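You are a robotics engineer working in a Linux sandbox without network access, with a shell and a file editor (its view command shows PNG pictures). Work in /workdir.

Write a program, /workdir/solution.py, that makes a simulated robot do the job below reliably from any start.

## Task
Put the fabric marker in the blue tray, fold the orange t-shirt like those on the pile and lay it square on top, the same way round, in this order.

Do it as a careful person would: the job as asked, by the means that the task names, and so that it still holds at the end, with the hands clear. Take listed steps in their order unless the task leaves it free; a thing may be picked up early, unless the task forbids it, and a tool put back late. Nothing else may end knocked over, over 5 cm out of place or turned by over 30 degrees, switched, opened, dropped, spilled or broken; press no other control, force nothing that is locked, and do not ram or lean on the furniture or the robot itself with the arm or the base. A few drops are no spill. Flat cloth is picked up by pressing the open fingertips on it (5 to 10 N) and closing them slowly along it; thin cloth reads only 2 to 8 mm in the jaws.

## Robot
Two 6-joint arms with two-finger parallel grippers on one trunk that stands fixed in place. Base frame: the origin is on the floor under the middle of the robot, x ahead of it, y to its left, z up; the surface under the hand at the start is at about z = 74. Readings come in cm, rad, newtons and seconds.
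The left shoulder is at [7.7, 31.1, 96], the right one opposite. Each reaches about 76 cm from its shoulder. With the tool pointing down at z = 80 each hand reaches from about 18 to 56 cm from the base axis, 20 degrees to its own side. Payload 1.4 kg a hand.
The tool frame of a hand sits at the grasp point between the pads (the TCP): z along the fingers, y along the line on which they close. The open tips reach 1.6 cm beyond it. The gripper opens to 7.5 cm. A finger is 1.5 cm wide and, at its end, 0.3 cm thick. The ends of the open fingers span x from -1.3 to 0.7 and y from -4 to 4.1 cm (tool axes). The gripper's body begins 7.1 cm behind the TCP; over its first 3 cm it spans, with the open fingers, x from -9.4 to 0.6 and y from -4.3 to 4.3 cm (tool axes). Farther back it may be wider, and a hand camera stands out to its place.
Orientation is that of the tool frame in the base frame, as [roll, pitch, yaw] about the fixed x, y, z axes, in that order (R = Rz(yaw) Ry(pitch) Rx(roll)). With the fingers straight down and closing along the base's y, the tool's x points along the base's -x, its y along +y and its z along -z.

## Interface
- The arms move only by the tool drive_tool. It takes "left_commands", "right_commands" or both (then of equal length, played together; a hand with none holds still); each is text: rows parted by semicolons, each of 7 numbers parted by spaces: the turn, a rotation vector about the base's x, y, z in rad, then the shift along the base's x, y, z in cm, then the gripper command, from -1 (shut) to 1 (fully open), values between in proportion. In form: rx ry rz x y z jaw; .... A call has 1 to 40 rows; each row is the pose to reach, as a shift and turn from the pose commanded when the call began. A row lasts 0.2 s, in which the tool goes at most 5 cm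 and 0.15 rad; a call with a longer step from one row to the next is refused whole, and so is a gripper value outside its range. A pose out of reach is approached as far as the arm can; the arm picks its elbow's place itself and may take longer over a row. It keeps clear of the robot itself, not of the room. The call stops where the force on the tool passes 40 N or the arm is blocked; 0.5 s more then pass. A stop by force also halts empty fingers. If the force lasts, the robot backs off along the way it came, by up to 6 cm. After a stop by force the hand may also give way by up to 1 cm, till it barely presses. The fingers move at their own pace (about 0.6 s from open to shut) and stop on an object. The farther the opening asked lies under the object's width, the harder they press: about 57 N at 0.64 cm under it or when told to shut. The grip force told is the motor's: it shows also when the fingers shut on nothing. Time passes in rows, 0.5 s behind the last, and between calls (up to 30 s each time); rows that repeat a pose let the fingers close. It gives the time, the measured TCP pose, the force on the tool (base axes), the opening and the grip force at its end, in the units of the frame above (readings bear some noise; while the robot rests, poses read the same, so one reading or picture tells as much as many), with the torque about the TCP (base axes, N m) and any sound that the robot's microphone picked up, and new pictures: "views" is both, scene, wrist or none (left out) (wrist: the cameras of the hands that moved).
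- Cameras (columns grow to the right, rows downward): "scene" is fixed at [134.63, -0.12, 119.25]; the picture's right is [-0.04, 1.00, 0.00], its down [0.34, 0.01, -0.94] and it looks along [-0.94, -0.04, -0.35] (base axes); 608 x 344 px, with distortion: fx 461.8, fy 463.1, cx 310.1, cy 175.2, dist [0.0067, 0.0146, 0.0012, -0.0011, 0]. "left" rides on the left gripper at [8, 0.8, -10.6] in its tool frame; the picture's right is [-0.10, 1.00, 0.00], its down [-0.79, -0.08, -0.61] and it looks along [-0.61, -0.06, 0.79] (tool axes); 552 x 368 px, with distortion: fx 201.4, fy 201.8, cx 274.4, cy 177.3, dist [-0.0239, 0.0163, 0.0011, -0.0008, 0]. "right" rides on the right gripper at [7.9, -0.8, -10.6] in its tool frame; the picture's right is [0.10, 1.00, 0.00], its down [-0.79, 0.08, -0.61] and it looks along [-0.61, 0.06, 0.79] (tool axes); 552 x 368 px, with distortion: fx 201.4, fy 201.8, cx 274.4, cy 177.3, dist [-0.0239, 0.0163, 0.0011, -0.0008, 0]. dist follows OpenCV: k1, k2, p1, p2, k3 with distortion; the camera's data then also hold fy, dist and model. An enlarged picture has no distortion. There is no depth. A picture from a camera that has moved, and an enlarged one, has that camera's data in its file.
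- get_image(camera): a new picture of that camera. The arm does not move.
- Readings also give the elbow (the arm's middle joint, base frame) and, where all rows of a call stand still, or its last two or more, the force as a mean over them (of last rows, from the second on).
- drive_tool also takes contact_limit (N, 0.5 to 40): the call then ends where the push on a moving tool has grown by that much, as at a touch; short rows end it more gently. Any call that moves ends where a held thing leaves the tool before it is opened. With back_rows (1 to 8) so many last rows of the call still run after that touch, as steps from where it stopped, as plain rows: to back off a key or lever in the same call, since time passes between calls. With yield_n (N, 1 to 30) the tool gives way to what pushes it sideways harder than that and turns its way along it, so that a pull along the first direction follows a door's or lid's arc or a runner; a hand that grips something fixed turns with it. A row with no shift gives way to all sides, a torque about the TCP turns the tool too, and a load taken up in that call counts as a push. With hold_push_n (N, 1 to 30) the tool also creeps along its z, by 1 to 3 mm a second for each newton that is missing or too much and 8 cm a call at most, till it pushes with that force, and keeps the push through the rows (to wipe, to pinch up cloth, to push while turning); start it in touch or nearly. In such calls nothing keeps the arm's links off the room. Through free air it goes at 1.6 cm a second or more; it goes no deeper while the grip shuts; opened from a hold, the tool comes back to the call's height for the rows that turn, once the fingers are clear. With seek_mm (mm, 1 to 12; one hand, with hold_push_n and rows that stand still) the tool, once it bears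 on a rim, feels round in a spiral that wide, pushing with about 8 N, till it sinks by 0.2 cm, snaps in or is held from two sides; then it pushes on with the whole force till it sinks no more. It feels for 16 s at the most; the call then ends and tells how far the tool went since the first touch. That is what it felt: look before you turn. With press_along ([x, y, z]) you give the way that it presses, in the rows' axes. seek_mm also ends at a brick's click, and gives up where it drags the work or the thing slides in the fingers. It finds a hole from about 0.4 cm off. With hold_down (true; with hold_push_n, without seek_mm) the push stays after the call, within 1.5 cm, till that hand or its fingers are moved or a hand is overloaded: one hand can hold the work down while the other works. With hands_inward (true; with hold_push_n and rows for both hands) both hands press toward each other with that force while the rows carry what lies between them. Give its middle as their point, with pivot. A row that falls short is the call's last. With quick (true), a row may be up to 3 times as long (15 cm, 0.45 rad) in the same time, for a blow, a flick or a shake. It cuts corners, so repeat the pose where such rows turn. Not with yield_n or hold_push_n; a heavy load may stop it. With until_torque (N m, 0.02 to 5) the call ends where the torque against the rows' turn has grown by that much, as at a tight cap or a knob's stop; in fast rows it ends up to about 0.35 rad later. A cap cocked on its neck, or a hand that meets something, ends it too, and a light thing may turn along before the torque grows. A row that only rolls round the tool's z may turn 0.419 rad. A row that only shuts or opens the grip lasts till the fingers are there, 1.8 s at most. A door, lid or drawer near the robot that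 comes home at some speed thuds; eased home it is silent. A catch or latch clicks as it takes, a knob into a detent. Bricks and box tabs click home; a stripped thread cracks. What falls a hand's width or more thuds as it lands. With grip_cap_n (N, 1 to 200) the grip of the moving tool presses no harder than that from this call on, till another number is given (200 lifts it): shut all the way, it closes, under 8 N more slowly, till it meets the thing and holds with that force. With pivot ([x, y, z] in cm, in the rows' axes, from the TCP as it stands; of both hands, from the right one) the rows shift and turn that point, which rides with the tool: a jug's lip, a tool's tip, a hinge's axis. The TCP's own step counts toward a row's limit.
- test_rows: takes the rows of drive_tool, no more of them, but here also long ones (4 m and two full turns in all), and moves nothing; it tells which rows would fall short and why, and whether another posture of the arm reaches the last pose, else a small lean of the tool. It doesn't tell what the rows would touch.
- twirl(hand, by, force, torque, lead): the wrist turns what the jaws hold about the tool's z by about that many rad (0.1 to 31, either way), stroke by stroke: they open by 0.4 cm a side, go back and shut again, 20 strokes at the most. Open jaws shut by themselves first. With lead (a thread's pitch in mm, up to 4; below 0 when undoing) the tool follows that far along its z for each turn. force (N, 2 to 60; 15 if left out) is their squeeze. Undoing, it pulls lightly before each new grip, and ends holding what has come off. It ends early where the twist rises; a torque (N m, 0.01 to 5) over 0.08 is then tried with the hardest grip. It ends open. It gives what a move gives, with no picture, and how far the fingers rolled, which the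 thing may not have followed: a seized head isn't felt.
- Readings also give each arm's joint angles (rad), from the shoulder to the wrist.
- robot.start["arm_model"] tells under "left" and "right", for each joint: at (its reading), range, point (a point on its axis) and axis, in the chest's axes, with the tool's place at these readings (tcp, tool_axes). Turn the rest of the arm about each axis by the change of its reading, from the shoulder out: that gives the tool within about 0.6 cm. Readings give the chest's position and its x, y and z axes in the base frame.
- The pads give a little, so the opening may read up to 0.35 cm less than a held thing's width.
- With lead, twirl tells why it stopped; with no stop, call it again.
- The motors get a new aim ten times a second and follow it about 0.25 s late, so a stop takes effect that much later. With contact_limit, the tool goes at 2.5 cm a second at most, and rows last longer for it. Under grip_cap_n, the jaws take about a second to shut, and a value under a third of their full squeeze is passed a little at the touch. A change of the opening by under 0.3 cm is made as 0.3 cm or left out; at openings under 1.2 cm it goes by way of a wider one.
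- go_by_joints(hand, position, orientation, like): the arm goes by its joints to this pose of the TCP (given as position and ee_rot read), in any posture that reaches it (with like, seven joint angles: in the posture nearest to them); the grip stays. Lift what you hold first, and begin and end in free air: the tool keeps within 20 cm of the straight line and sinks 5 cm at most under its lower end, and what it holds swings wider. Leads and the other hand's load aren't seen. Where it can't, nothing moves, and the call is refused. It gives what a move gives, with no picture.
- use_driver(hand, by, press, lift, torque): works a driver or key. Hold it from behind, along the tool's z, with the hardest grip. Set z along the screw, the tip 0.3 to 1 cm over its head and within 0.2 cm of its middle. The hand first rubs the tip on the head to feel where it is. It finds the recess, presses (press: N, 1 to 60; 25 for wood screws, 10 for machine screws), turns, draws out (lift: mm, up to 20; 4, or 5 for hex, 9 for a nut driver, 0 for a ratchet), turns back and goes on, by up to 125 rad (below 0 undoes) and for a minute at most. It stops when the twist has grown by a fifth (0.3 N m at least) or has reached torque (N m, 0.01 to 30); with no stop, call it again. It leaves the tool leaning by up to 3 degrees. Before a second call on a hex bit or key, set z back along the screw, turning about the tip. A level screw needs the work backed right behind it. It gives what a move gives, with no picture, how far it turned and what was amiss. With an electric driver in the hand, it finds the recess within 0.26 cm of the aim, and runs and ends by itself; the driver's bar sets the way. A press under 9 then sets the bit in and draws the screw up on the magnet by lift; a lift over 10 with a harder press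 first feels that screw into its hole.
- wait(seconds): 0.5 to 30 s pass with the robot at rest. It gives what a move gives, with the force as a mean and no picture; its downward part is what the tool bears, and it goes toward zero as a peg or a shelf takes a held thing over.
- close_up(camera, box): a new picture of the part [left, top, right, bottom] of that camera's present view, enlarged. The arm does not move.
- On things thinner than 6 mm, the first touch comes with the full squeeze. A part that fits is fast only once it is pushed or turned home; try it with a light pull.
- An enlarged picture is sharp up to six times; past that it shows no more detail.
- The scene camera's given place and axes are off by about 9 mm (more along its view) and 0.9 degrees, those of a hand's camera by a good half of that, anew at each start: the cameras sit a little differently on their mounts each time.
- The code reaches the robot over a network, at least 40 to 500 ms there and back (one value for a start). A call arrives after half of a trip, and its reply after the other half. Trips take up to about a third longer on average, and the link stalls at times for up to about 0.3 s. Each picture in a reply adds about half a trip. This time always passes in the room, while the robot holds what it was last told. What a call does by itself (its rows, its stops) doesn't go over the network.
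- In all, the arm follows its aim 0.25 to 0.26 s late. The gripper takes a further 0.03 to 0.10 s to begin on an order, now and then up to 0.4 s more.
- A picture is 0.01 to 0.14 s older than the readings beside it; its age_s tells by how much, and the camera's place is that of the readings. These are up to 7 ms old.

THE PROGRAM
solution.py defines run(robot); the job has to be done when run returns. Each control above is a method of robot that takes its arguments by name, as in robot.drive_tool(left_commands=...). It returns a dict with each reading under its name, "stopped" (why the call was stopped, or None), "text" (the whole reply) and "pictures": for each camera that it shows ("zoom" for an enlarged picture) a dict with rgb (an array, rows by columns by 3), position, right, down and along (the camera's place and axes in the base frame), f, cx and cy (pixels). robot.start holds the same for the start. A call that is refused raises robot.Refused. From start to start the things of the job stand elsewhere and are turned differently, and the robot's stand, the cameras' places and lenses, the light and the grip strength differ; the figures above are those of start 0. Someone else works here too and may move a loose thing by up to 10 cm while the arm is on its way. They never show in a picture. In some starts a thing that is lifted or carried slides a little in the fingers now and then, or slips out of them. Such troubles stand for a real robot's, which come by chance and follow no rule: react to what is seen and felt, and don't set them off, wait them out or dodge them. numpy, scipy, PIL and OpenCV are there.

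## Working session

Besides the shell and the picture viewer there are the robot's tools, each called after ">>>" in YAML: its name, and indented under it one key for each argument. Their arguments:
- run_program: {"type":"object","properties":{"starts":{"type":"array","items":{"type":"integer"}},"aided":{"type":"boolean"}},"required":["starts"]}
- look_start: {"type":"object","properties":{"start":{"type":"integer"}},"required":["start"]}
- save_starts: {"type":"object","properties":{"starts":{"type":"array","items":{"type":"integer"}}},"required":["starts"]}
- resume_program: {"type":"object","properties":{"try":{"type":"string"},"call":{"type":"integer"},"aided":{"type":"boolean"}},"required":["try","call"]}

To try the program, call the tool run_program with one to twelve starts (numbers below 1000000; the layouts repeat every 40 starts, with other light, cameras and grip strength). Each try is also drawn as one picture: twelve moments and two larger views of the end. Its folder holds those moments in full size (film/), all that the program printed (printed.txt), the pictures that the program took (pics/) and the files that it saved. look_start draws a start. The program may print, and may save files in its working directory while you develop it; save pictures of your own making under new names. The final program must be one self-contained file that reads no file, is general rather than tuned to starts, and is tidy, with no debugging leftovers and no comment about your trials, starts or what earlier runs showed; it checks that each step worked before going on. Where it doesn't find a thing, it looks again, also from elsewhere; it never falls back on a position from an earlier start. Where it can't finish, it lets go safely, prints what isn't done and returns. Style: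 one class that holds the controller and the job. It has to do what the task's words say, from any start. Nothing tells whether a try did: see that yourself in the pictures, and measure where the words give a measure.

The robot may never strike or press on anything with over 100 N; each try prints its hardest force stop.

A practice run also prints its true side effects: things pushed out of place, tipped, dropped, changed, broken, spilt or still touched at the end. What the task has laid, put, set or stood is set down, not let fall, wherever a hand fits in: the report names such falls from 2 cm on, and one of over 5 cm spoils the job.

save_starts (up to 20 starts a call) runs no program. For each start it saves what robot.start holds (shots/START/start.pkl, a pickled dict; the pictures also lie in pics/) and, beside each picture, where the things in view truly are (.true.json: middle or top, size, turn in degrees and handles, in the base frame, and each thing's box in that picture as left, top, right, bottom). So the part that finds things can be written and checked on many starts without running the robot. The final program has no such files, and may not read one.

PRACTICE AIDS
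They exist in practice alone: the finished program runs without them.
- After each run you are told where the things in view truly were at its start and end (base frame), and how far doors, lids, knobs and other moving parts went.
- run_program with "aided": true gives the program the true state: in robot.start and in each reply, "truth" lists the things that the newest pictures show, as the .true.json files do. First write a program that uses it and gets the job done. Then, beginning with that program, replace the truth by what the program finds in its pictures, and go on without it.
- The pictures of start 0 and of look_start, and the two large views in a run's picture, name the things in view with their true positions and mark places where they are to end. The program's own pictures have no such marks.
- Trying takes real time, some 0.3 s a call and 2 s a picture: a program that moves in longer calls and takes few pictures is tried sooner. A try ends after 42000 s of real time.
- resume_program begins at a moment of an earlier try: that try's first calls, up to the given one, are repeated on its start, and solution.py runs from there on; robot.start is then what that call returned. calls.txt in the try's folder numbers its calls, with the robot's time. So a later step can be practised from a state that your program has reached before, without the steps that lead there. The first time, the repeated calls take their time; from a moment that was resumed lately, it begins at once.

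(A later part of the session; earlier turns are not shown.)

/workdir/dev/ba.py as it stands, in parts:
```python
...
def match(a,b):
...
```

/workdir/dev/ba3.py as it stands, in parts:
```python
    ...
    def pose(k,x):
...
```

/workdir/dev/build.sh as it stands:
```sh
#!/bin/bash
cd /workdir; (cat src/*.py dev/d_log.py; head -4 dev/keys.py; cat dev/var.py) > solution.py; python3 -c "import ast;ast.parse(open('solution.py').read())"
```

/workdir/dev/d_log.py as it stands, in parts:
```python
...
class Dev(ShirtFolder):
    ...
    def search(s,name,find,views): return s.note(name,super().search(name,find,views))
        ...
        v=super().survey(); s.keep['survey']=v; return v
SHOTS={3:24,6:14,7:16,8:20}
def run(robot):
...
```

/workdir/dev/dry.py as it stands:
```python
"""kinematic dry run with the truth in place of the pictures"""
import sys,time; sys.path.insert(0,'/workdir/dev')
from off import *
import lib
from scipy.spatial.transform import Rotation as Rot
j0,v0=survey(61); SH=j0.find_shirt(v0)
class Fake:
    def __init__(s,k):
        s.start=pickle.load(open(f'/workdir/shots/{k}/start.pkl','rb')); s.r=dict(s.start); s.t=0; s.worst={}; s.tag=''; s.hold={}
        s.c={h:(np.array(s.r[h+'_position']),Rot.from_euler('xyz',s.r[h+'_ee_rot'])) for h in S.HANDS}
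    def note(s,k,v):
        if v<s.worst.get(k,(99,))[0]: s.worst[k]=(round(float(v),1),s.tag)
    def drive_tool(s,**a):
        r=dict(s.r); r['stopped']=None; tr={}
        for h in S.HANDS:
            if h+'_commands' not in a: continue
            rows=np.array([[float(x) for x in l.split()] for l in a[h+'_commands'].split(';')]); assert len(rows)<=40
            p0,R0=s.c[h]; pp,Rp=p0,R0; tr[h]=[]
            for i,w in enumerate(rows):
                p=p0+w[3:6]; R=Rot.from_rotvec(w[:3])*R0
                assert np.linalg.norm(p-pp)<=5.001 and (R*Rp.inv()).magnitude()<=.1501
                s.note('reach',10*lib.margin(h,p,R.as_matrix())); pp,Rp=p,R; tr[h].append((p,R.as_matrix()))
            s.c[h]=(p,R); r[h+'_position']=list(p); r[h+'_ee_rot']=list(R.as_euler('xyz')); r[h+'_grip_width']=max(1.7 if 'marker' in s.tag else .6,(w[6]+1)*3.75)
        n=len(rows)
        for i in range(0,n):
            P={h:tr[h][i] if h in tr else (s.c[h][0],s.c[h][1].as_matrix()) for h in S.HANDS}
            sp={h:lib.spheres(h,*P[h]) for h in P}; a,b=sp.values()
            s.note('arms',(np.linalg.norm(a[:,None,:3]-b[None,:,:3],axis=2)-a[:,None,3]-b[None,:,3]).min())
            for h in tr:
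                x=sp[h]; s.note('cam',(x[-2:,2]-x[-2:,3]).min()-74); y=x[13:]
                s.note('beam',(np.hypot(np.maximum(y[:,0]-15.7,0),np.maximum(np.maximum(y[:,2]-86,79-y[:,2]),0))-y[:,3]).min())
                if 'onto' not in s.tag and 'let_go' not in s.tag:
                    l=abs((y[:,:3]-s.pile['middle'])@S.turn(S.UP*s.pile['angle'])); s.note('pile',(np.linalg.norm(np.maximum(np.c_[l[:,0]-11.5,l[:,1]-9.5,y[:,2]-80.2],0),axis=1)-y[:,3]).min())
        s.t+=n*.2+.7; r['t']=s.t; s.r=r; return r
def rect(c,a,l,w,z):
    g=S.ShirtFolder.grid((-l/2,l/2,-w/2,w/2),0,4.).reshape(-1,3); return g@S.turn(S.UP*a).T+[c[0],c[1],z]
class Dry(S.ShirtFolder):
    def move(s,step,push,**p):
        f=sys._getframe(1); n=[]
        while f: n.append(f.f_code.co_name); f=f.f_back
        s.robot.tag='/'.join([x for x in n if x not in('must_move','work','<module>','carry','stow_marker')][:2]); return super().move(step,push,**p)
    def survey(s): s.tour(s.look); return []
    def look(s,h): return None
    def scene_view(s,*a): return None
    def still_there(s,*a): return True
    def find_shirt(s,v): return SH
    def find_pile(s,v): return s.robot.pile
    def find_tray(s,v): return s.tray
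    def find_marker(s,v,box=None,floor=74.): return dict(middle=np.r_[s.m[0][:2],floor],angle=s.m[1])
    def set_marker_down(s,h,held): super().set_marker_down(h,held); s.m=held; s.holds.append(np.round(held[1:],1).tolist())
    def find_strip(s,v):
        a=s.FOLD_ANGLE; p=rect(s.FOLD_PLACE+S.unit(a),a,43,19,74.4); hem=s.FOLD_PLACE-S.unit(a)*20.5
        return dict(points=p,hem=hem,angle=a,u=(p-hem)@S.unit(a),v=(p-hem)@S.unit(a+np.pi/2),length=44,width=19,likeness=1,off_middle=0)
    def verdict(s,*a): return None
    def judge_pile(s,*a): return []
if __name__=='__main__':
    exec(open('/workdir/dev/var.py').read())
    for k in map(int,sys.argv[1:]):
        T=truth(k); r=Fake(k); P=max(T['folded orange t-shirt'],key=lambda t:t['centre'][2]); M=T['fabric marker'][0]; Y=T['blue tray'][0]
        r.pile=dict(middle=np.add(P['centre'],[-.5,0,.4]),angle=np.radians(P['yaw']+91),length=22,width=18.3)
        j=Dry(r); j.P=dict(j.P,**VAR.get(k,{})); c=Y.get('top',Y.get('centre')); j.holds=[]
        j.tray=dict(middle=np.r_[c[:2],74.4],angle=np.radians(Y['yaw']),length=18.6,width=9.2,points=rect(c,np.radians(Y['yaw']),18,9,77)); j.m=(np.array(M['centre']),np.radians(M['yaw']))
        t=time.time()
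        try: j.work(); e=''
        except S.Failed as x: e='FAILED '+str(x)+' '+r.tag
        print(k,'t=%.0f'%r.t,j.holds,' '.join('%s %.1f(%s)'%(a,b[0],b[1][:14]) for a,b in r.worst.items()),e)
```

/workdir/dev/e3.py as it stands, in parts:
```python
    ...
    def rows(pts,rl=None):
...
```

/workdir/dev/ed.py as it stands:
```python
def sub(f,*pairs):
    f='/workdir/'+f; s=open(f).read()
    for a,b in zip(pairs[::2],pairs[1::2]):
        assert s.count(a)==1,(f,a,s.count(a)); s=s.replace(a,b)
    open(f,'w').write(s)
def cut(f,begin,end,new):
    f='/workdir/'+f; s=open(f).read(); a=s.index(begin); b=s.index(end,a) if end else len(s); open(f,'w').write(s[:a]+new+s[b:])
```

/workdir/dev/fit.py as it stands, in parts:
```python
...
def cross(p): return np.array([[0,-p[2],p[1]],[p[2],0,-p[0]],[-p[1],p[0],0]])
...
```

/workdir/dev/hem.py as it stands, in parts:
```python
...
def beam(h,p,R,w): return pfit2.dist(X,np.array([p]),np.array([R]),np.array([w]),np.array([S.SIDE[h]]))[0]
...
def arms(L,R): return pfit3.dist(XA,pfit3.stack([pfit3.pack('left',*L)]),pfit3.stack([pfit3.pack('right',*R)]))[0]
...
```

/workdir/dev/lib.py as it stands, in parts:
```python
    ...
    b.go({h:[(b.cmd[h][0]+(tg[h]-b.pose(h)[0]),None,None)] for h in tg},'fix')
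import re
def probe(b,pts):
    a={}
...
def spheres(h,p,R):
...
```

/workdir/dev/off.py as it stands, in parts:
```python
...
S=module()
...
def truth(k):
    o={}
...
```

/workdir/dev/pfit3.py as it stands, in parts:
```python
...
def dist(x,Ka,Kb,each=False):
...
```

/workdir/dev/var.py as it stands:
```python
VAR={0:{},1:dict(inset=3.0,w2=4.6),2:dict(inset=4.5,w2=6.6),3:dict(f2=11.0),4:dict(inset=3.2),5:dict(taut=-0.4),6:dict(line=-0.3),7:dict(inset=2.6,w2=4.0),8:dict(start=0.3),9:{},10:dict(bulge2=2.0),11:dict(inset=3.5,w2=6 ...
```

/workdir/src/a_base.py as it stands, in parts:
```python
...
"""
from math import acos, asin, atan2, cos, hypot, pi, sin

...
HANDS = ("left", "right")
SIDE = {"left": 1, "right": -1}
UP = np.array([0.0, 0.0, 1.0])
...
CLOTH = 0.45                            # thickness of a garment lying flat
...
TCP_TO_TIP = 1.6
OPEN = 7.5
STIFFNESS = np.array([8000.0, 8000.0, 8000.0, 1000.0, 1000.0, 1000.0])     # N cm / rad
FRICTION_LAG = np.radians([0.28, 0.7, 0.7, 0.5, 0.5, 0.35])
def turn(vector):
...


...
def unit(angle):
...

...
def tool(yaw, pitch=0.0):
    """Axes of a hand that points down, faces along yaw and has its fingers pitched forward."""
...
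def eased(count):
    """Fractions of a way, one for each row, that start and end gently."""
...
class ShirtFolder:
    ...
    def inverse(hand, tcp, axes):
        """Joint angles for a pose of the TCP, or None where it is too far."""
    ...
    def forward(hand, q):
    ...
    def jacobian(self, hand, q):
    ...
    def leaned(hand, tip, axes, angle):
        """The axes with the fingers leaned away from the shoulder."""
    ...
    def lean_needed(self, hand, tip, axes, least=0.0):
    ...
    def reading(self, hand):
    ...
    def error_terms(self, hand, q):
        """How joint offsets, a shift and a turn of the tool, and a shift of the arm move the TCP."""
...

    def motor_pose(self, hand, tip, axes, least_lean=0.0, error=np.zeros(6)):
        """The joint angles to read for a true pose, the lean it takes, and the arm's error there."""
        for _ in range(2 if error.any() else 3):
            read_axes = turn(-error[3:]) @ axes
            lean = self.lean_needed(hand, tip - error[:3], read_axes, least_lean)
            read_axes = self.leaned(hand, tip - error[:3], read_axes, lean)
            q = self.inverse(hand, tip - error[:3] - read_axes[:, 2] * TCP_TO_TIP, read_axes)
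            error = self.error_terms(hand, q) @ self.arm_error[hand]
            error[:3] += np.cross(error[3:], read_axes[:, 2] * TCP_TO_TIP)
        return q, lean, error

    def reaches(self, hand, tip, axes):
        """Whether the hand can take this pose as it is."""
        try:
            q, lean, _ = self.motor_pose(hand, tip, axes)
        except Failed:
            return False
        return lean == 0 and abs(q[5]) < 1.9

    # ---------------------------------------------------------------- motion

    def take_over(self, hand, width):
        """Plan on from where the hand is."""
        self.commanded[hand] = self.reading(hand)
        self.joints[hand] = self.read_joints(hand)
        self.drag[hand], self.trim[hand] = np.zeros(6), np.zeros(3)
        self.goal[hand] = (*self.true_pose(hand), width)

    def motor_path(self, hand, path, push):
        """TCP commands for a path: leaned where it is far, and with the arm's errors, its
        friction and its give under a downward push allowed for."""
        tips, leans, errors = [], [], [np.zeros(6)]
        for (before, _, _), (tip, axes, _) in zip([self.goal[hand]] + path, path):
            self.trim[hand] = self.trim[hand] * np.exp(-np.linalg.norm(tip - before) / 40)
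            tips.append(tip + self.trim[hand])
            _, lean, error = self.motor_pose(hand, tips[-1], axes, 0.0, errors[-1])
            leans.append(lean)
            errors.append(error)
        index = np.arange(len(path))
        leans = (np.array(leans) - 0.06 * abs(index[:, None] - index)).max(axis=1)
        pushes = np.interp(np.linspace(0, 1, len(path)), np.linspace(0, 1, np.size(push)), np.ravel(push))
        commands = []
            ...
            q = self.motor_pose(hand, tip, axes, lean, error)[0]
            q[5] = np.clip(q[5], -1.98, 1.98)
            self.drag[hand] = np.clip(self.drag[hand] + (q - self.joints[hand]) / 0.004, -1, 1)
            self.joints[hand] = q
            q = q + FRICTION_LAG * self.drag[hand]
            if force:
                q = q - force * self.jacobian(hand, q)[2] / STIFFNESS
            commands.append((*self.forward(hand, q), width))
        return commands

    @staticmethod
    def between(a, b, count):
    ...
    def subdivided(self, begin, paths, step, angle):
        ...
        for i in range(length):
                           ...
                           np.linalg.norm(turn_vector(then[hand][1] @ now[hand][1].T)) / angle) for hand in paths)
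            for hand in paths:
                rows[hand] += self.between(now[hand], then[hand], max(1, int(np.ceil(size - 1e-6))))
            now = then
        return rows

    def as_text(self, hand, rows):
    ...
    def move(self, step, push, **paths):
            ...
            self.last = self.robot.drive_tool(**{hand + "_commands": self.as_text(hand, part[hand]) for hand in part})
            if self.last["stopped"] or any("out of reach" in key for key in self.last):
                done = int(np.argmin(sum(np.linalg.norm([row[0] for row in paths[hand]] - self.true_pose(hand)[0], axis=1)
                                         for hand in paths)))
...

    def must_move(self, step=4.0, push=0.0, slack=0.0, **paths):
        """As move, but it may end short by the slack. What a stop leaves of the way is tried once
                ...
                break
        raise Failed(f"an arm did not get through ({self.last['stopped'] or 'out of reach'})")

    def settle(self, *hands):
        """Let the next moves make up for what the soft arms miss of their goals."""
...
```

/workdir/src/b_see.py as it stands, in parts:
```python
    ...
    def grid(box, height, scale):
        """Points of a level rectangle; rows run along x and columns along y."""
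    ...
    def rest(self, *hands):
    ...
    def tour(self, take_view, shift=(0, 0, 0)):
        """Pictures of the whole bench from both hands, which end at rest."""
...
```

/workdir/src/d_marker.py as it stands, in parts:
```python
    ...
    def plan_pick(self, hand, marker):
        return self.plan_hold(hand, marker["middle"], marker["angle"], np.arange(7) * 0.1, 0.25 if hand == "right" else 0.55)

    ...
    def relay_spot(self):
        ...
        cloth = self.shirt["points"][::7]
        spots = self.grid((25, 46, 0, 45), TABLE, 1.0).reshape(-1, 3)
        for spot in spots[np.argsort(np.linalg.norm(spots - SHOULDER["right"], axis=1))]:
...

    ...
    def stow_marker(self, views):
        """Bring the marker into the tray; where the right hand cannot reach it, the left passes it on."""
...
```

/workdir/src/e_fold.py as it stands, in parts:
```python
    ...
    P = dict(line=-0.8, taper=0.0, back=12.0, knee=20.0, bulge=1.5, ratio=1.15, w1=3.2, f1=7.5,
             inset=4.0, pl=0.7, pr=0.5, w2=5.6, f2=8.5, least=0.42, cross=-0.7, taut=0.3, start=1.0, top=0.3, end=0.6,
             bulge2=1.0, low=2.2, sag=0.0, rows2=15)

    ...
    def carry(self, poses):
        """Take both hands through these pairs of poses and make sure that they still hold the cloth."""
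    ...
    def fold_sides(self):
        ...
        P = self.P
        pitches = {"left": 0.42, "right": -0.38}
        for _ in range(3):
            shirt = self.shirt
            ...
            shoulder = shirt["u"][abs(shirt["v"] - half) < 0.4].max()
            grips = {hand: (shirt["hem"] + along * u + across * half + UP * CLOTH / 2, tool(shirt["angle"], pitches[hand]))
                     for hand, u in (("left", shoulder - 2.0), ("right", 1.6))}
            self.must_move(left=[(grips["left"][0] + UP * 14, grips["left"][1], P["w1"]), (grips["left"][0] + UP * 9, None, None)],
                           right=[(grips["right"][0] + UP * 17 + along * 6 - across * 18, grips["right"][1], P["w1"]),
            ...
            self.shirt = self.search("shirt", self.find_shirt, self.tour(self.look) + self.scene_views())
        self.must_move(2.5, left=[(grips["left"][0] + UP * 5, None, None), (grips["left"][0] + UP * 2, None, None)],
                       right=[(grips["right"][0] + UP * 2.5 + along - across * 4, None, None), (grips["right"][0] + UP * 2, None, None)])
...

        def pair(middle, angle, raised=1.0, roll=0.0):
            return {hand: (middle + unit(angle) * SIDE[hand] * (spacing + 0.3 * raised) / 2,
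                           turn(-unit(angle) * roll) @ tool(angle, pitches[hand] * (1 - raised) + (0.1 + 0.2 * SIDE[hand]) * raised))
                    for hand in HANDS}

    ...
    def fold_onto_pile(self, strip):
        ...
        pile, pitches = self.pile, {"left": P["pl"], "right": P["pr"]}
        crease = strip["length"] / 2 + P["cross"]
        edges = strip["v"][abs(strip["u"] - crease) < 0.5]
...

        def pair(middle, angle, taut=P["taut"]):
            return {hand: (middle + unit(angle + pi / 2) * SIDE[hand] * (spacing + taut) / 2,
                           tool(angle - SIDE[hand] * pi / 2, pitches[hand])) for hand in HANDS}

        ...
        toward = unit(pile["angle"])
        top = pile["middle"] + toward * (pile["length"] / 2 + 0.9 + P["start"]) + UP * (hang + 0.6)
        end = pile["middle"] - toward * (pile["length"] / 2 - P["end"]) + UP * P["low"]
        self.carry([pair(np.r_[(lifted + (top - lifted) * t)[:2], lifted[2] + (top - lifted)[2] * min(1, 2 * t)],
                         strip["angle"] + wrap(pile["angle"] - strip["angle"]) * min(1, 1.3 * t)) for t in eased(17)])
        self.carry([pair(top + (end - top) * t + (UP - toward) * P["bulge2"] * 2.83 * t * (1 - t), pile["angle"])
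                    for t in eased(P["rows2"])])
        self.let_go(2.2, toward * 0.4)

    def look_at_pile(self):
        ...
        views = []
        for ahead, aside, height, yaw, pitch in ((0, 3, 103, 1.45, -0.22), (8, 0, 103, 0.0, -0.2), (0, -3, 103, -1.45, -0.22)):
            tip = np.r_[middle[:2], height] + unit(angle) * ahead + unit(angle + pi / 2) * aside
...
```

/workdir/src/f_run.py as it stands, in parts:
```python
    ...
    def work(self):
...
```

```bash
cd /workdir && python3 - <<'E'
import sys; sys.path.insert(0,'/workdir/dev')
from ed import *
# ---- base: wrist limit and rows that fall short
cut('src/a_base.py','    def motor_pose(','    # ---------------------------------------------------------------- motion','''    def motor_pose(self, hand, tip, axes, least_lean=0.0, error=np.zeros(6)):
        """The joint angles to read for a true pose, the lean and the twist that it takes to be in
        reach, and the arm's error there."""
        twist = 0.0
        for _ in range(2 if error.any() else 3):
            read_axes = turn(-error[3:]) @ axes @ turn(UP * twist)
            lean = self.lean_needed(hand, tip - error[:3], read_axes, least_lean)
            read_axes = self.leaned(hand, tip - error[:3], read_axes, lean)
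            tcp = tip - error[:3] - read_axes[:, 2] * TCP_TO_TIP
            q = self.inverse(hand, tcp, read_axes)
            for _ in range(3):
                excess = q[5] - np.clip(q[5], -WRIST_RANGE, WRIST_RANGE)
                twisted = self.inverse(hand, tcp, read_axes @ turn(UP * -excess)) if excess else None
                if twisted is not None:
                    q, read_axes, twist = twisted, read_axes @ turn(UP * -excess), twist - excess
            error = self.error_terms(hand, q) @ self.arm_error[hand]
            error[:3] += np.cross(error[3:], read_axes[:, 2] * TCP_TO_TIP)
        return q, lean, twist, error

    def reaches(self, hand, tip, axes):
        """Whether the hand can take this pose as it is."""
        try:
            q, lean, _, _ = self.motor_pose(hand, tip, axes)
        except Failed:
            return False
        return lean == 0 and abs(q[5]) < WRIST_RANGE - 0.05

    def is_clear(self, hand, tip, axes, push):
        """Whether the robot itself is out of the way when the hand pushes down at this pose."""
        q = self.motor_pose(hand, tip, axes)[0]
        row = (*self.forward(hand, self.pushing(hand, q, push)), self.goal[hand][2])
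        return "fall short" not in self.robot.test_rows(**{hand + "_commands": self.as_text(hand, [row])})["text"]

''')
sub('src/a_base.py','''            _, lean, error = self.motor_pose(hand, tips[-1]''','''            _, lean, _, error = self.motor_pose(hand, tips[-1]''',
'''            q[5] = np.clip(q[5], -1.98, 1.98)
''','',
'''            q = q + FRICTION_LAG * self.drag[hand]
            if force:
                q = q - force * self.jacobian(hand, q)[2] / STIFFNESS
            commands.append((*self.forward(hand, q), width))
        return commands
''','''            commands.append((*self.forward(hand, self.pushing(hand, q + FRICTION_LAG * self.drag[hand], force)), width))
        return commands

    def pushing(self, hand, q, force):
        return q - force * self.jacobian(hand, q)[2] / STIFFNESS if force else q
''',
'''OPEN = 7.5
''','''WRIST_RANGE = 1.96
OPEN = 7.5
''',
'''from math import''','''import re
from math import''',
'''            if self.last["stopped"] or any("out of reach" in key for key in self.last):
''','''            if self.last["stopped"] or self.shortfalls():
''',
'''                for hand in paths:
                    self.take_over(hand, paths[hand][done][2])
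                return False
''','''                for hand in paths:
                    aim = None if self.last["stopped"] else self.last_aim(hand, part[hand])
                    self.take_over(hand, paths[hand][done][2], aim)
                return False
''',
'''    def take_over(self, hand, width):
        """Plan on from where the hand is."""
        self.commanded[hand] = self.reading(hand)
''','''    def shortfalls(self):
        """The hands that fell short in the last call, each with the row's number and the distance."""
        found = {hand: re.search(r"\\(row (\\d+):.*?short by ([\\d.]+)", str(value))
                 for key, value in self.last.items() for hand in HANDS if key.startswith(hand) and "reach" in key}
        return {hand: (int(match[1]), float(match[2])) if match else (1, 99.0) for hand, match in found.items()}

    def last_aim(self, hand, rows):
        """The pose that stays commanded when a call has ended with a row that fell short."""
        short = self.shortfalls()
        number = min(row for row, _ in short.values())
        before, row = ([(*self.commanded[hand], 0.0)] + rows)[number - 1:number + 1]
        missed = short[hand][1] / (np.linalg.norm(row[0] - before[0]) + 1e-3) if hand in short else 0
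        return self.between(before, row, 10)[int(round(9 - 9 * min(missed, 1)))][:2]

    def take_over(self, hand, width, aim=None):
        """Plan on from where the hand is."""
        self.commanded[hand] = aim or self.reading(hand)
''',
"'out of reach'})","'it fell short'})")
# ---- dry run with calibrations and fitted models
sub('dev/dry.py',"""            sp={h:lib.spheres(h,*P[h]) for h in P}; a,b=sp.values()
            s.note('arms',(np.linalg.norm(a[:,None,:3]-b[None,:,:3],axis=2)-a[:,None,3]-b[None,:,3]).min())
""","""            sp={h:lib.spheres(h,*P[h]) for h in P}
            s.note('arms',hem.arms(P['left'],P['right']))
""","""                x=sp[h]; s.note('cam',(x[-2:,2]-x[-2:,3]).min()-74); y=x[13:]
                s.note('beam',(np.hypot(np.maximum(y[:,0]-15.7,0),np.maximum(np.maximum(y[:,2]-86,79-y[:,2]),0))-y[:,3]).min())
""","""                s.note('beam',hem.beam(h,*P[h],W[h][i])); e=s.j.error_terms(h,S.ShirtFolder.inverse(h,*P[h]))@s.j.arm_error[h]; p_,R_=P[h][0]+e[:3],S.turn(e[3:])@P[h][1]
                y=sp[h][13:].copy(); y[18:,:3]=(y[18:,:3]-P[h][0])@P[h][1]@R_.T+p_; s.note('cam',(y[-2:,2]-y[-2:,3]).min()-74); s.note('realbeam',hem.beam(h,p_,R_,W[h][i]))
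""","tr={}\n","tr={}; W={}\n","            s.c[h]=(p,R);","            W[h]=(rows[:,6]+1)*3.75; s.c[h]=(p,R);","import lib\n","import lib,hem\n",
"        if v<s.worst.get(k,(99,))[0]: s.worst[k]=(round(float(v),1),s.tag)\n","""        if v<s.worst.get(k,(99,))[0]: s.worst[k]=(round(float(v),1),s.tag)
        ALL[k,s.tag]=min(ALL.get((k,s.tag),(99,0)),(round(float(v),1),s.k))
    def test_rows(s,**a):
        h=list(a)[0][:-9]; w=np.array(a[h+'_commands'].split(),float); c=hem.beam(h,s.c[h][0]+w[3:6],(Rot.from_rotvec(w[:3])*s.c[h][1]).as_matrix(),(w[6]+1)*3.75)
        return dict(text='ok' if c>0 else 'would fall short')
""","class Fake:","ALL={}\nclass Fake:","shots/{k}/start.pkl','rb')); s.r","shots/{k%40}/start.pkl','rb')); s.k=k; s.r")
cut('dev/dry.py',"if __name__",None,'''if __name__=='__main__':
    exec(open('/workdir/dev/var.py').read()); ks=list(map(int,sys.argv[1:]))
    for k,err,sh,pile in hem.E:
        if ks and k not in ks: continue
        T=truth(k); r=Fake(k); M=T['fabric marker'][0]; Y=T['blue tray'][0]; r.pile=pile; SH.update(sh)
        j=r.j=Dry(r); j.arm_error=err; [j.take_over(h,7.5) for h in S.HANDS]; c=Y.get('top',Y.get('centre')); j.holds=[]
        if hasattr(j,'P'): j.P=dict(j.P,**VAR.get(k,{}))
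        j.tray=dict(middle=np.r_[c[:2],74.4],angle=np.radians(Y['yaw']),length=18.6,width=9.2,points=rect(c,np.radians(Y['yaw']),18,9,77)); j.m=(np.array(M['centre']),np.radians(M['yaw']))
        try: j.work()
        except S.Failed as x: print(k,'FAILED '+str(x)+' '+r.tag)
        if ks: print(k,'t=%.0f'%r.t,j.holds,' '.join('%s %.1f(%s)'%(a,b[0],b[1][:14]) for a,b in r.worst.items()))
    for (a,tag),v in sorted(ALL.items()):
        if v[0]<dict(reach=.3,arms=2.5,beam=2,realbeam=2,cam=1.5,pile=3)[a]: print(a,tag,v)
''')
E
echo 'VAR={}' > dev/var.py; grep -n "out of reach\|fell short\|fall short" runs/016_start8/printed.txt runs/016_start8/calls.txt | head -3; grep -rn "out of reach" dev/*.py | head -5; time python3 dev/dry.py
```

```text
dev/fake.py:20:                if m<0: print('   !! out of reach',h,i,p,m)
arms fold_sides (-1.1, 0)
arms pinch/fold_sides (-1.1, 0)
beam fold_onto_pile (-1.3, 8)
beam fold_sides (0.3, 7)
beam let_go/fold_onto_pile (-1.4, 73)
beam let_go/fold_sides (1.0, 7)
beam lower/pick_marker (1.9, 43)
beam pick_marker (-0.1, 43)
beam pinch/fold_sides (-1.6, 7)
realbeam fold_onto_pile (-1.0, 8)
realbeam fold_sides (1.7, 0)
realbeam let_go/fold_onto_pile (-0.9, 7)
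realbeam pick_marker (0.4, 5)
realbeam pinch/fold_sides (0.0, 7)
real	2m23.479s
user	2m23.105s
sys	0m0.217s
```

```bash
cd /workdir && for k in 0 1 2 4 5 6 7 8 9 10 11; do echo "== $k $(grep -m1 '^fold_sides' runs/016_start$k/out.txt | cut -c1-26) markers: $(grep -c '> marker' runs/016_start$k/out.txt) stops: $(sed '/^fold_sides/,$d' runs/016_start$k/out.txt | grep -c STOP)"; done; sed '/^fold_sides/,$d' runs/016_start7/out.txt | tail -n +8 | cut -c1-150;  sed '/^fold_sides/,$d' runs/016_start10/out.txt | tail -n +8 | cut -c1-150 | grep -v '^rise\|hold'
```

```text
== 0 fold_sides:987 t=92.4 real markers: 3 stops: 0
== 1 fold_sides:987 t=97.0 real markers: 4 stops: 0
== 2 fold_sides:987 t=81.4 real markers: 3 stops: 0
== 4 fold_sides:987 t=83.4 real markers: 3 stops: 0
== 5 fold_sides:987 t=87.7 real markers: 3 stops: 0
== 6 fold_sides:987 t=84.8 real markers: 3 stops: 0
== 7 fold_sides:987 t=96.7 real markers: 3 stops: 0
== 8 fold_sides:987 t=79.2 real markers: 3 stops: 0
== 9 fold_sides:987 t=85.7 real markers: 3 stops: 0
== 10 fold_sides:987 t=106.3 rea markers: 4 stops: 0
== 11 fold_sides:987 t=99.8 real markers: 3 stops: 0
  > pile {'middle': [28.14, -37.36, 79.7], 'angle': -0.02, 'length': 22.28, 'width': 18.3}
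  > tray {'middle': [52.15, -40.32, 74.4], 'angle': 1.83, 'length': 19.58, 'width': 9.42}
  > marker {'middle': [59.71, 31.91, 74.0], 'angle': 2.58, 'score': 0.78}
  > hold right None
  > hold left [-0.56  0.3   0.  ]
pick_marker:853 t=32.9 real=108 | l [57.7 32.7 81.5] d[-0.2 -0.3 -0.6] a1 w7.50 Fz1
pick_marker:863 t=34.9 real=116 | l [60.1 32.1 78.8] d[0.6 0.1 0.6] a1 w4.41 Fz1
lower:874 t=37.7 real=122 | l [59.9 31.5 74.6] d[-0.7 0.1 0.2] a0 w4.41 Fz3
pick_marker:866 t=39.4 real=127 | l [60. 31.5 74.5] d[-0.5 0.1 0.2] a0 w1.48 Fz4
pick_marker:869 t=40.8 real=134 | l [60. 31.5 77.9] d[-0.6 0.1 -0.6] a0 w1.46 Fz-2
  > hold left [1.24 0.3  0.  ]
carry_marker:894 t=46.9 real=155 | l [24.4 25.4 78.4] d[-0.6 0.2 -0.2] a1 w1.46 Fz-1
lower:874 t=49.6 real=166 | l [25.1 25. 74.5] d[ 0. -0.1 0.2] a1 w1.46 Fz8
set_marker_down:903 t=51.8 real=172 | l [25.2 23.9 78.4] d[ 0.5 -0.1 0.2] a0 w2.56 Fz-2
rise:909 t=53.5 real=177 | l [24.5 22. 88.1] d[ 0.5 -0.1 0.2] a0 w7.50 Fz0
rise:911 t=57.2 real=188 | l [27.2 44.8 98.9] d[ 0.2 -0.2 -0.1] a0 w7.50 Fz-1
  > tray {'middle': [52.16, -40.33, 74.4], 'angle': 1.82, 'length': 19.56, 'width': 9.39}
  > marker {'middle': [25.04, 25.1, 74.0], 'angle': 4.38, 'score': 0.81}
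  > hold right [1.24 0.5  0.  ]
  > hold right [1.24 0.5  0.  ]
pick_marker:853 t=63.9 real=207 | r [23.8 21.7 81.5] d[-0.1 -0.1 0. ] a0 w7.50 Fz1
pick_marker:863 t=66.0 real=214 | r [24.6 24.7 78.2] d[0.2 0.1 0.3] a1 w4.43 Fz0
lower:874 t=68.7 real=221 | r [25. 26.2 74.7] d[-0.1 -0.1 0.3] a0 w4.42 Fz4
pick_marker:866 t=70.5 real=226 | r [24.8 26.5 74.7] d[-0.3 0.1 0.3] a1 w1.47 Fz5
pick_marker:869 t=72.0 real=232 | r [24.7 26.1 77.6] d[-0.4 -0.3 -1.1] a1 w1.45 Fz-1
  > hold right [-1.32  0.5   0.  ]
carry_marker:894 t=79.8 real=259 | r [ 52.5 -40.6 79.1] d[ 0.2 -0. 0.1] a0 w1.45 Fz-0
lower:874 t=83.2 real=273 | r [ 52. -40.6 75.1] d[-0.2 -0. 0.4] a0 w1.45 Fz4
set_marker_down:903 t=85.4 real=281 | r [ 51.2 -38.7 77.8] d[-0.5 -0. -0.5] a1 w2.55 Fz-1
rise:909 t=87.1 real=286 | r [ 50.7 -35.5 87.3] d[-0.2 0. -0.2] a0 w7.50 Fz-1
rise:911 t=91.1 real=297 | r [ 27. -44.9 99. ] d[-0. 0.1 -0. ] a0 w7.50 Fz-1
  > tray {'middle': [52.54, -40.27, 74.4], 'angle': 1.82, 'length': 19.59, 'width': 9.41}
  > marker {'middle': [51.74, -39.32, 74.4], 'angle': 1.86, 'score': 0.91}
  > pile {'middle': [29.49, -34.67, 79.6], 'angle': -0.07, 'length': 21.62, 'width': 18.41}
  > tray {'middle': [56.59, -37.11, 74.4], 'angle': 0.98, 'length': 18.65, 'width': 9.54}
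  > marker {'middle': [48.01, 39.51, 74.0], 'angle': 3.33, 'score': 0.77}
pick_marker:853 t=31.5 real=105 | l [47.9 39.5 82.6] d[-0.2 -0.1 0.2] a0 w7.49 Fz1
pick_marker:863 t=33.6 real=112 | l [48.1 39.4 78.2] d[-0. -0.1 -0.1] a0 w4.43 Fz1
lower:874 t=36.2 real=118 | l [48.1 39.5 74.5] d[ 0.1 -0. 0.1] a0 w4.43 Fz1
pick_marker:866 t=37.9 real=122 | l [48.1 39.5 74.5] d[0. 0.1 0.1] a0 w0.00 Fz1
  > tray {'middle': [56.64, -37.1, 74.4], 'angle': 0.98, 'length': 18.71, 'width': 9.47}
  > marker {'middle': [39.76, 41.55, 74.0], 'angle': 3.33, 'score': 0.77}
pick_marker:853 t=46.8 real=150 | l [39.6 41.5 82.3] d[-0.1 -0. -0.1] a0 w7.49 Fz1
pick_marker:863 t=49.0 real=156 | l [39.9 41.5 78.4] d[-0.1 0.1 0.1] a0 w4.46 Fz-1
lower:874 t=51.7 real=164 | l [39.9 41.4 74.3] d[-0.1 -0.1 -0.1] a1 w4.46 Fz-0
pick_marker:866 t=53.3 real=169 | l [39.9 41.4 74.3] d[-0.1 -0.1 -0.1] a1 w1.48 Fz2
pick_marker:869 t=54.8 real=174 | l [40.3 41.4 78.4] d[ 0.3 -0. -0.1] a0 w1.48 Fz-2
carry_marker:894 t=58.9 real=191 | l [24.9 25. 78.5] d[-0.1 0. -0. ] a0 w1.48 Fz-0
lower:874 t=61.6 real=200 | l [24.7 24.9 74.3] d[-0.3 -0.1 0. ] a1 w1.48 Fz5
set_marker_down:903 t=63.9 real=207 | l [25.4 24.8 78.5] d[ 0.4 -0.2 0.1] a0 w2.56 Fz-2
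  > tray {'middle': [56.6, -37.09, 74.4], 'angle': 0.99, 'length': 18.73, 'width': 9.5}
  > marker {'middle': [24.88, 24.88, 74.0], 'angle': 4.38, 'score': 0.88}
pick_marker:853 t=75.5 real=238 | r [23.6 21.4 81.4] d[-0.1 -0.1 -0. ] a0 w7.49 Fz0
pick_marker:863 t=77.6 real=245 | r [24.8 24.7 78.4] d[0.1 0.4 0.5] a0 w4.43 Fz1
lower:874 t=80.3 real=252 | r [25.2 25.9 75. ] d[-0.1 -0.3 0.6] a0 w4.43 Fz5
pick_marker:866 t=81.9 real=256 | r [24.9 26. 75. ] d[-0.4 -0.2 0.5] a1 w1.44 Fz3
pick_marker:869 t=83.3 real=261 | r [24.9 25.8 77.4] d[-0.4 -0.3 -1.2] a1 w1.58 Fz-2
carry_marker:894 t=89.2 real=283 | r [ 56.8 -37. 79.1] d[ 0.1 -0.1 0.1] a0 w1.44 Fz0
lower:874 t=92.5 real=296 | r [ 56.4 -36.8 74.6] d[-0.3 0. -0.1] a0 w1.44 Fz1
set_marker_down:903 t=94.8 real=303 | r [ 55.3 -38.3 77.7] d[-0.3 0.1 -0.7] a1 w2.56 Fz-0
  > tray {'middle': [56.6, -37.11, 74.4], 'angle': 0.98, 'length': 18.67, 'width': 9.54}
  > marker {'middle': [55.95, -37.0, 74.4], 'angle': 4.17, 'score': 0.86}
```

```bash
cd /workdir && python3 - <<'E'
import sys; sys.path.insert(0,'/workdir/dev')
from ed import *
sub('src/e_fold.py',
'''inset=4.0, pl=0.7, pr=0.5, w2=5.6, f2=8.5, least=0.42, cross=-0.7, taut=0.3, start=1.0, top=0.3, end=0.6,
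             bulge2=1.0, low=2.2, sag=0.0, rows2=15)''','''inset=3.3, pl=0.7, pr=0.5, w2=5.0, f2=8.5, least=0.42, cross=-0.7, taut=0.3, start=1.4, top=0.3, end=1.9,
             bulge2=1.0, low=2.2, rows2=14, toe=0.15, shift=1.0, hyaw=-0.45, hu=2.4)''',
'''        pitches = {"left": 0.42, "right": -0.38}
''','''        pitches, yaws = {"left": 0.47, "right": -0.5}, {"left": 0.0, "right": P["hyaw"]}
''',
'''            grips = {hand: (shirt["hem"] + along * u + across * half + UP * CLOTH / 2, tool(shirt["angle"], pitches[hand]))
                     for hand, u in (("left", shoulder - 2.0), ("right", 1.6))}
''','''            grips = {hand: (shirt["hem"] + along * u + across * half + UP * height, tool(shirt["angle"] + yaws[hand], pitches[hand]))
                     for hand, u, height in (("left", shoulder - 2.0, 0.2), ("right", P["hu"], 0.8))}
''',
'''        self.must_move(2.5, left=[(grips["left"][0] + UP * 5''','''        for _ in range(3):
            if not self.is_clear("right", grips["right"][0] - along * 0.8, grips["right"][1], P["f1"] + 3):
                grips["right"] = (grips["right"][0] + along * 0.7, grips["right"][1])
        self.must_move(2.5, left=[(grips["left"][0] + UP * 5''',
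'''@ tool(angle, pitches[hand] * (1 - raised)''','''@ tool(angle + yaws[hand], pitches[hand] * (1 - raised)''',
'''tool(angle - SIDE[hand] * pi / 2, pitches[hand])) for hand in HANDS}''','''tool(angle - SIDE[hand] * (pi / 2 - P["toe"]), pitches[hand])) for hand in HANDS}''',
'''+ UP * (hang + 0.6)
''','''+ UP * (hang + 0.6)
        top += unit(pile["angle"] + pi / 2) * P["shift"]
''',
'''        self.carry([pair(top + (end - top) * t + (UP - toward) * P["bulge2"] * 2.83 * t * (1 - t), pile["angle"])
                    for t in eased(P["rows2"])])
''','''        for parts in (0.92 * eased(P["rows2"]), (0.96, 1.0)):
            self.carry([pair(top + (end - top) * t + (UP - toward) * P["bulge2"] * 2.83 * t * (1 - t), pile["angle"]) for t in parts])
            self.settle(*HANDS)
''')
sub('src/d_marker.py','self.grid((25, 46, 0, 45)','self.grid((28, 46, 0, 45)','np.arange(7) * 0.1, 0.25','np.arange(8) * 0.1, 0.25')
E
time python3 dev/dry.py
```

```text
arms pinch/fold_sides (2.4, 9)
beam fold_onto_pile (-0.8, 58)
beam fold_sides (-0.5, 7)
beam let_go/fold_onto_pile (-0.4, 4)
beam let_go/fold_sides (0.2, 7)
beam pinch/fold_sides (1.3, 8)
realbeam fold_onto_pile (-0.5, 58)
realbeam fold_sides (0.7, 0)
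realbeam let_go/fold_onto_pile (-0.0, 2)
realbeam let_go/fold_sides (1.4, 0)
realbeam pinch/fold_sides (1.9, 6)
real	2m35.136s
user	2m34.801s
sys	0m0.251s
```

```bash
cd /workdir && python3 - <<'E'
import sys; sys.path.insert(0,'/workdir/dev')
from ed import *
sub('dev/dry.py',"s.note('beam',hem.beam(h,*P[h],W[h][i]));","s.info=(h[0],int(hem.pfit2.dist(hem.X,P[h][0][None],P[h][1][None],W[h][i:i+1],np.array([S.SIDE[h]]),True).argmin()),np.round(P[h][0]+P[h][1][:,2]*1.6,1).tolist(),np.round(P[h][1][:,2],2).tolist()); s.note('beam',hem.beam(h,*P[h],W[h][i]));",
"ALL[k,s.tag]=min(ALL.get((k,s.tag),(99,0)),(round(float(v),1),s.k))","key=(k,s.tag+(' '+s.info[0] if 'beam' in k else '')); ALL[key]=min(ALL.get(key,(99,0)),(round(float(v),1),s.k,getattr(s,'info',(0,))[1:]))",
"class Dry(S.ShirtFolder):","class Dry(S.ShirtFolder):\n    def stow_marker(s,v):\n        if not os.environ.get('NOM'): super().stow_marker(v)","s.tour(s.look); return []","(s.rest(*S.HANDS) if os.environ.get('NOM') else s.tour(s.look)); return []")
E
NOM=1 python3 dev/dry.py
```

```text
arms pinch/fold_sides (2.3, 9, (0, [23.2, 5.5, 71.9], [-0.46, 0.08, -0.88]))
beam fold_onto_pile l (-0.8, 58, (0, [19.9, -31.1, 80.2], [0.15, -0.61, -0.78]))
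beam fold_onto_pile r (0.6, 7, (12, [19.2, -44.7, 81.2], [0.08, 0.39, -0.92]))
beam fold_sides r (-0.5, 7, (0, [24.3, 0.5, 74.4], [0.17, -0.19, -0.97]))
beam let_go/fold_onto_pile l (-0.4, 4, (13, [19.6, -31.6, 82.2], [0.14, -0.62, -0.77]))
beam let_go/fold_onto_pile r (1.0, 7, (10, [19.5, -45.2, 81.9], [0.09, 0.38, -0.92]))
beam let_go/fold_sides r (0.2, 7, (0, [24.3, 0.4, 75.2], [0.17, -0.19, -0.97]))
beam pinch/fold_sides r (1.3, 8, (0, [21.4, 6.8, 70.9], [-0.36, 0.12, -0.92]))
realbeam fold_onto_pile l (-0.5, 58, (0, [19.9, -31.1, 80.2], [0.15, -0.61, -0.78]))
realbeam fold_onto_pile r (0.8, 7, (12, [19.2, -44.7, 81.2], [0.08, 0.39, -0.92]))
realbeam fold_sides r (0.7, 0, (0, [23.2, -2.7, 74.9], [0.12, -0.26, -0.96]))
realbeam let_go/fold_onto_pile l (-0.0, 2, (13, [21.5, -32.7, 82.1], [0.17, -0.62, -0.77]))
realbeam let_go/fold_onto_pile r (0.7, 7, (10, [19.5, -45.2, 81.9], [0.09, 0.38, -0.92]))
realbeam let_go/fold_sides r (1.4, 0, (0, [23.2, -2.7, 75.7], [0.12, -0.26, -0.96]))
realbeam pinch/fold_sides r (1.9, 6, (0, [21.2, 6.5, 71.3], [-0.4, 0.14, -0.91]))
```

```bash
cd /workdir && python3 - <<'E'
import sys; sys.path.insert(0,'/workdir/dev')
from ed import *
sub('src/e_fold.py',"(0.1 + 0.2 * SIDE[hand]) * raised","(0.03 + 0.31 * SIDE[hand]) * raised",
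'''taut=P["taut"]):''','''taut=P["taut"], roll=0.0):''',
'''tool(angle - SIDE[hand] * (pi / 2 - P["toe"]), pitches[hand])) for hand in HANDS}''','''turn(unit(angle + pi / 2) * roll) @ tool(angle + yaws[hand], pitches[hand])) for hand in HANDS}''',
'''        crease = strip''','''        yaws = {"left": -pi / 2, "right": pi / 2 - P["toe"]}
        crease = strip''',
'''2.83 * t * (1 - t), pile["angle"]) for t in parts])''','''2.83 * t * (1 - t), pile["angle"], P["taut"], P["roll"] * t) for t in parts])''',
"toe=0.15,","toe=0.2, roll=0.12,")
E
NOM=1 python3 dev/dry.py
```

```text
arms pinch/fold_sides (2.3, 9, (0, [23.2, 5.5, 71.9], [-0.46, 0.08, -0.88]))
beam fold_onto_pile l (0.7, 8, (13, [18.9, -28.5, 81.2], [-0.04, -0.65, -0.76]))
beam fold_onto_pile r (1.1, 7, (12, [19.3, -44.6, 81.1], [0.0, 0.39, -0.92]))
beam fold_sides r (0.6, 7, (0, [24.3, 0.2, 74.0], [0.0, -0.24, -0.97]))
beam let_go/fold_onto_pile l (0.3, 4, (13, [19.5, -31.5, 82.0], [-0.05, -0.64, -0.77]))
beam let_go/fold_onto_pile r (1.3, 7, (12, [19.6, -45.1, 81.9], [0.01, 0.38, -0.92]))
beam let_go/fold_sides r (1.4, 7, (0, [24.3, 0.2, 74.7], [0.0, -0.24, -0.97]))
beam pinch/fold_sides r (1.3, 8, (0, [21.4, 6.8, 70.9], [-0.36, 0.12, -0.92]))
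realbeam fold_onto_pile l (1.0, 6, (3, [20.1, -31.0, 81.0], [-0.04, -0.67, -0.74]))
realbeam fold_onto_pile r (1.2, 7, (12, [19.3, -44.6, 81.1], [0.0, 0.39, -0.92]))
realbeam let_go/fold_onto_pile l (0.4, 7, (11, [18.6, -32.7, 83.7], [-0.1, -0.7, -0.71]))
realbeam let_go/fold_onto_pile r (0.9, 7, (12, [19.6, -45.1, 81.9], [0.01, 0.38, -0.92]))
realbeam pinch/fold_sides r (1.9, 6, (0, [21.2, 6.5, 71.3], [-0.4, 0.14, -0.91]))
```

```bash
cd /workdir && python3 - <<'E'
import sys; sys.path.insert(0,'/workdir/dev')
from ed import *
sub('src/e_fold.py',"((0, 3, 103, 1.45, -0.22), (8, 0, 103, 0.0, -0.2), (0, -3, 103, -1.45, -0.22))","((0, 3, 103, 1.45, -0.22), (-1, 2, 101, -1.3, -0.3))")
sub('dev/d_log.py',"SHOTS={3:24,6:14,7:16,8:20}","SHOTS={3:24,6:14,7:16,9:20}")
E
cat > dev/var.py <<'E'
VAR={k:[{},dict(inset=2.8,w2=4.4),dict(pr=0.3)][k%3] for k in range(40)}
E
dev/build.sh; python3 dev/dry.py 1 2 | head -2
```

```text
1 t=129 [[1.2, 0.0, 0.0], [-1.3, 0.5, 0.2]] reach 0.8(look_at_pile) arms 3.6(pinch/fold_sid) beam 2.1(let_go/fold_on) cam 2.0(pinch/fold_ont) realbeam 2.1(fold_sides) pile 9.2(carry_marker)
2 t=129 [[1.2, 0.2, 0.0], [-1.6, 0.5, 0.3]] reach 0.7(fold_onto_pile) arms 5.3(pinch/fold_ont) beam 1.7(pinch/fold_sid) cam 1.8(pinch/fold_ont) realbeam 1.0(let_go/fold_on) pile 10.5(look_at_pile)
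```

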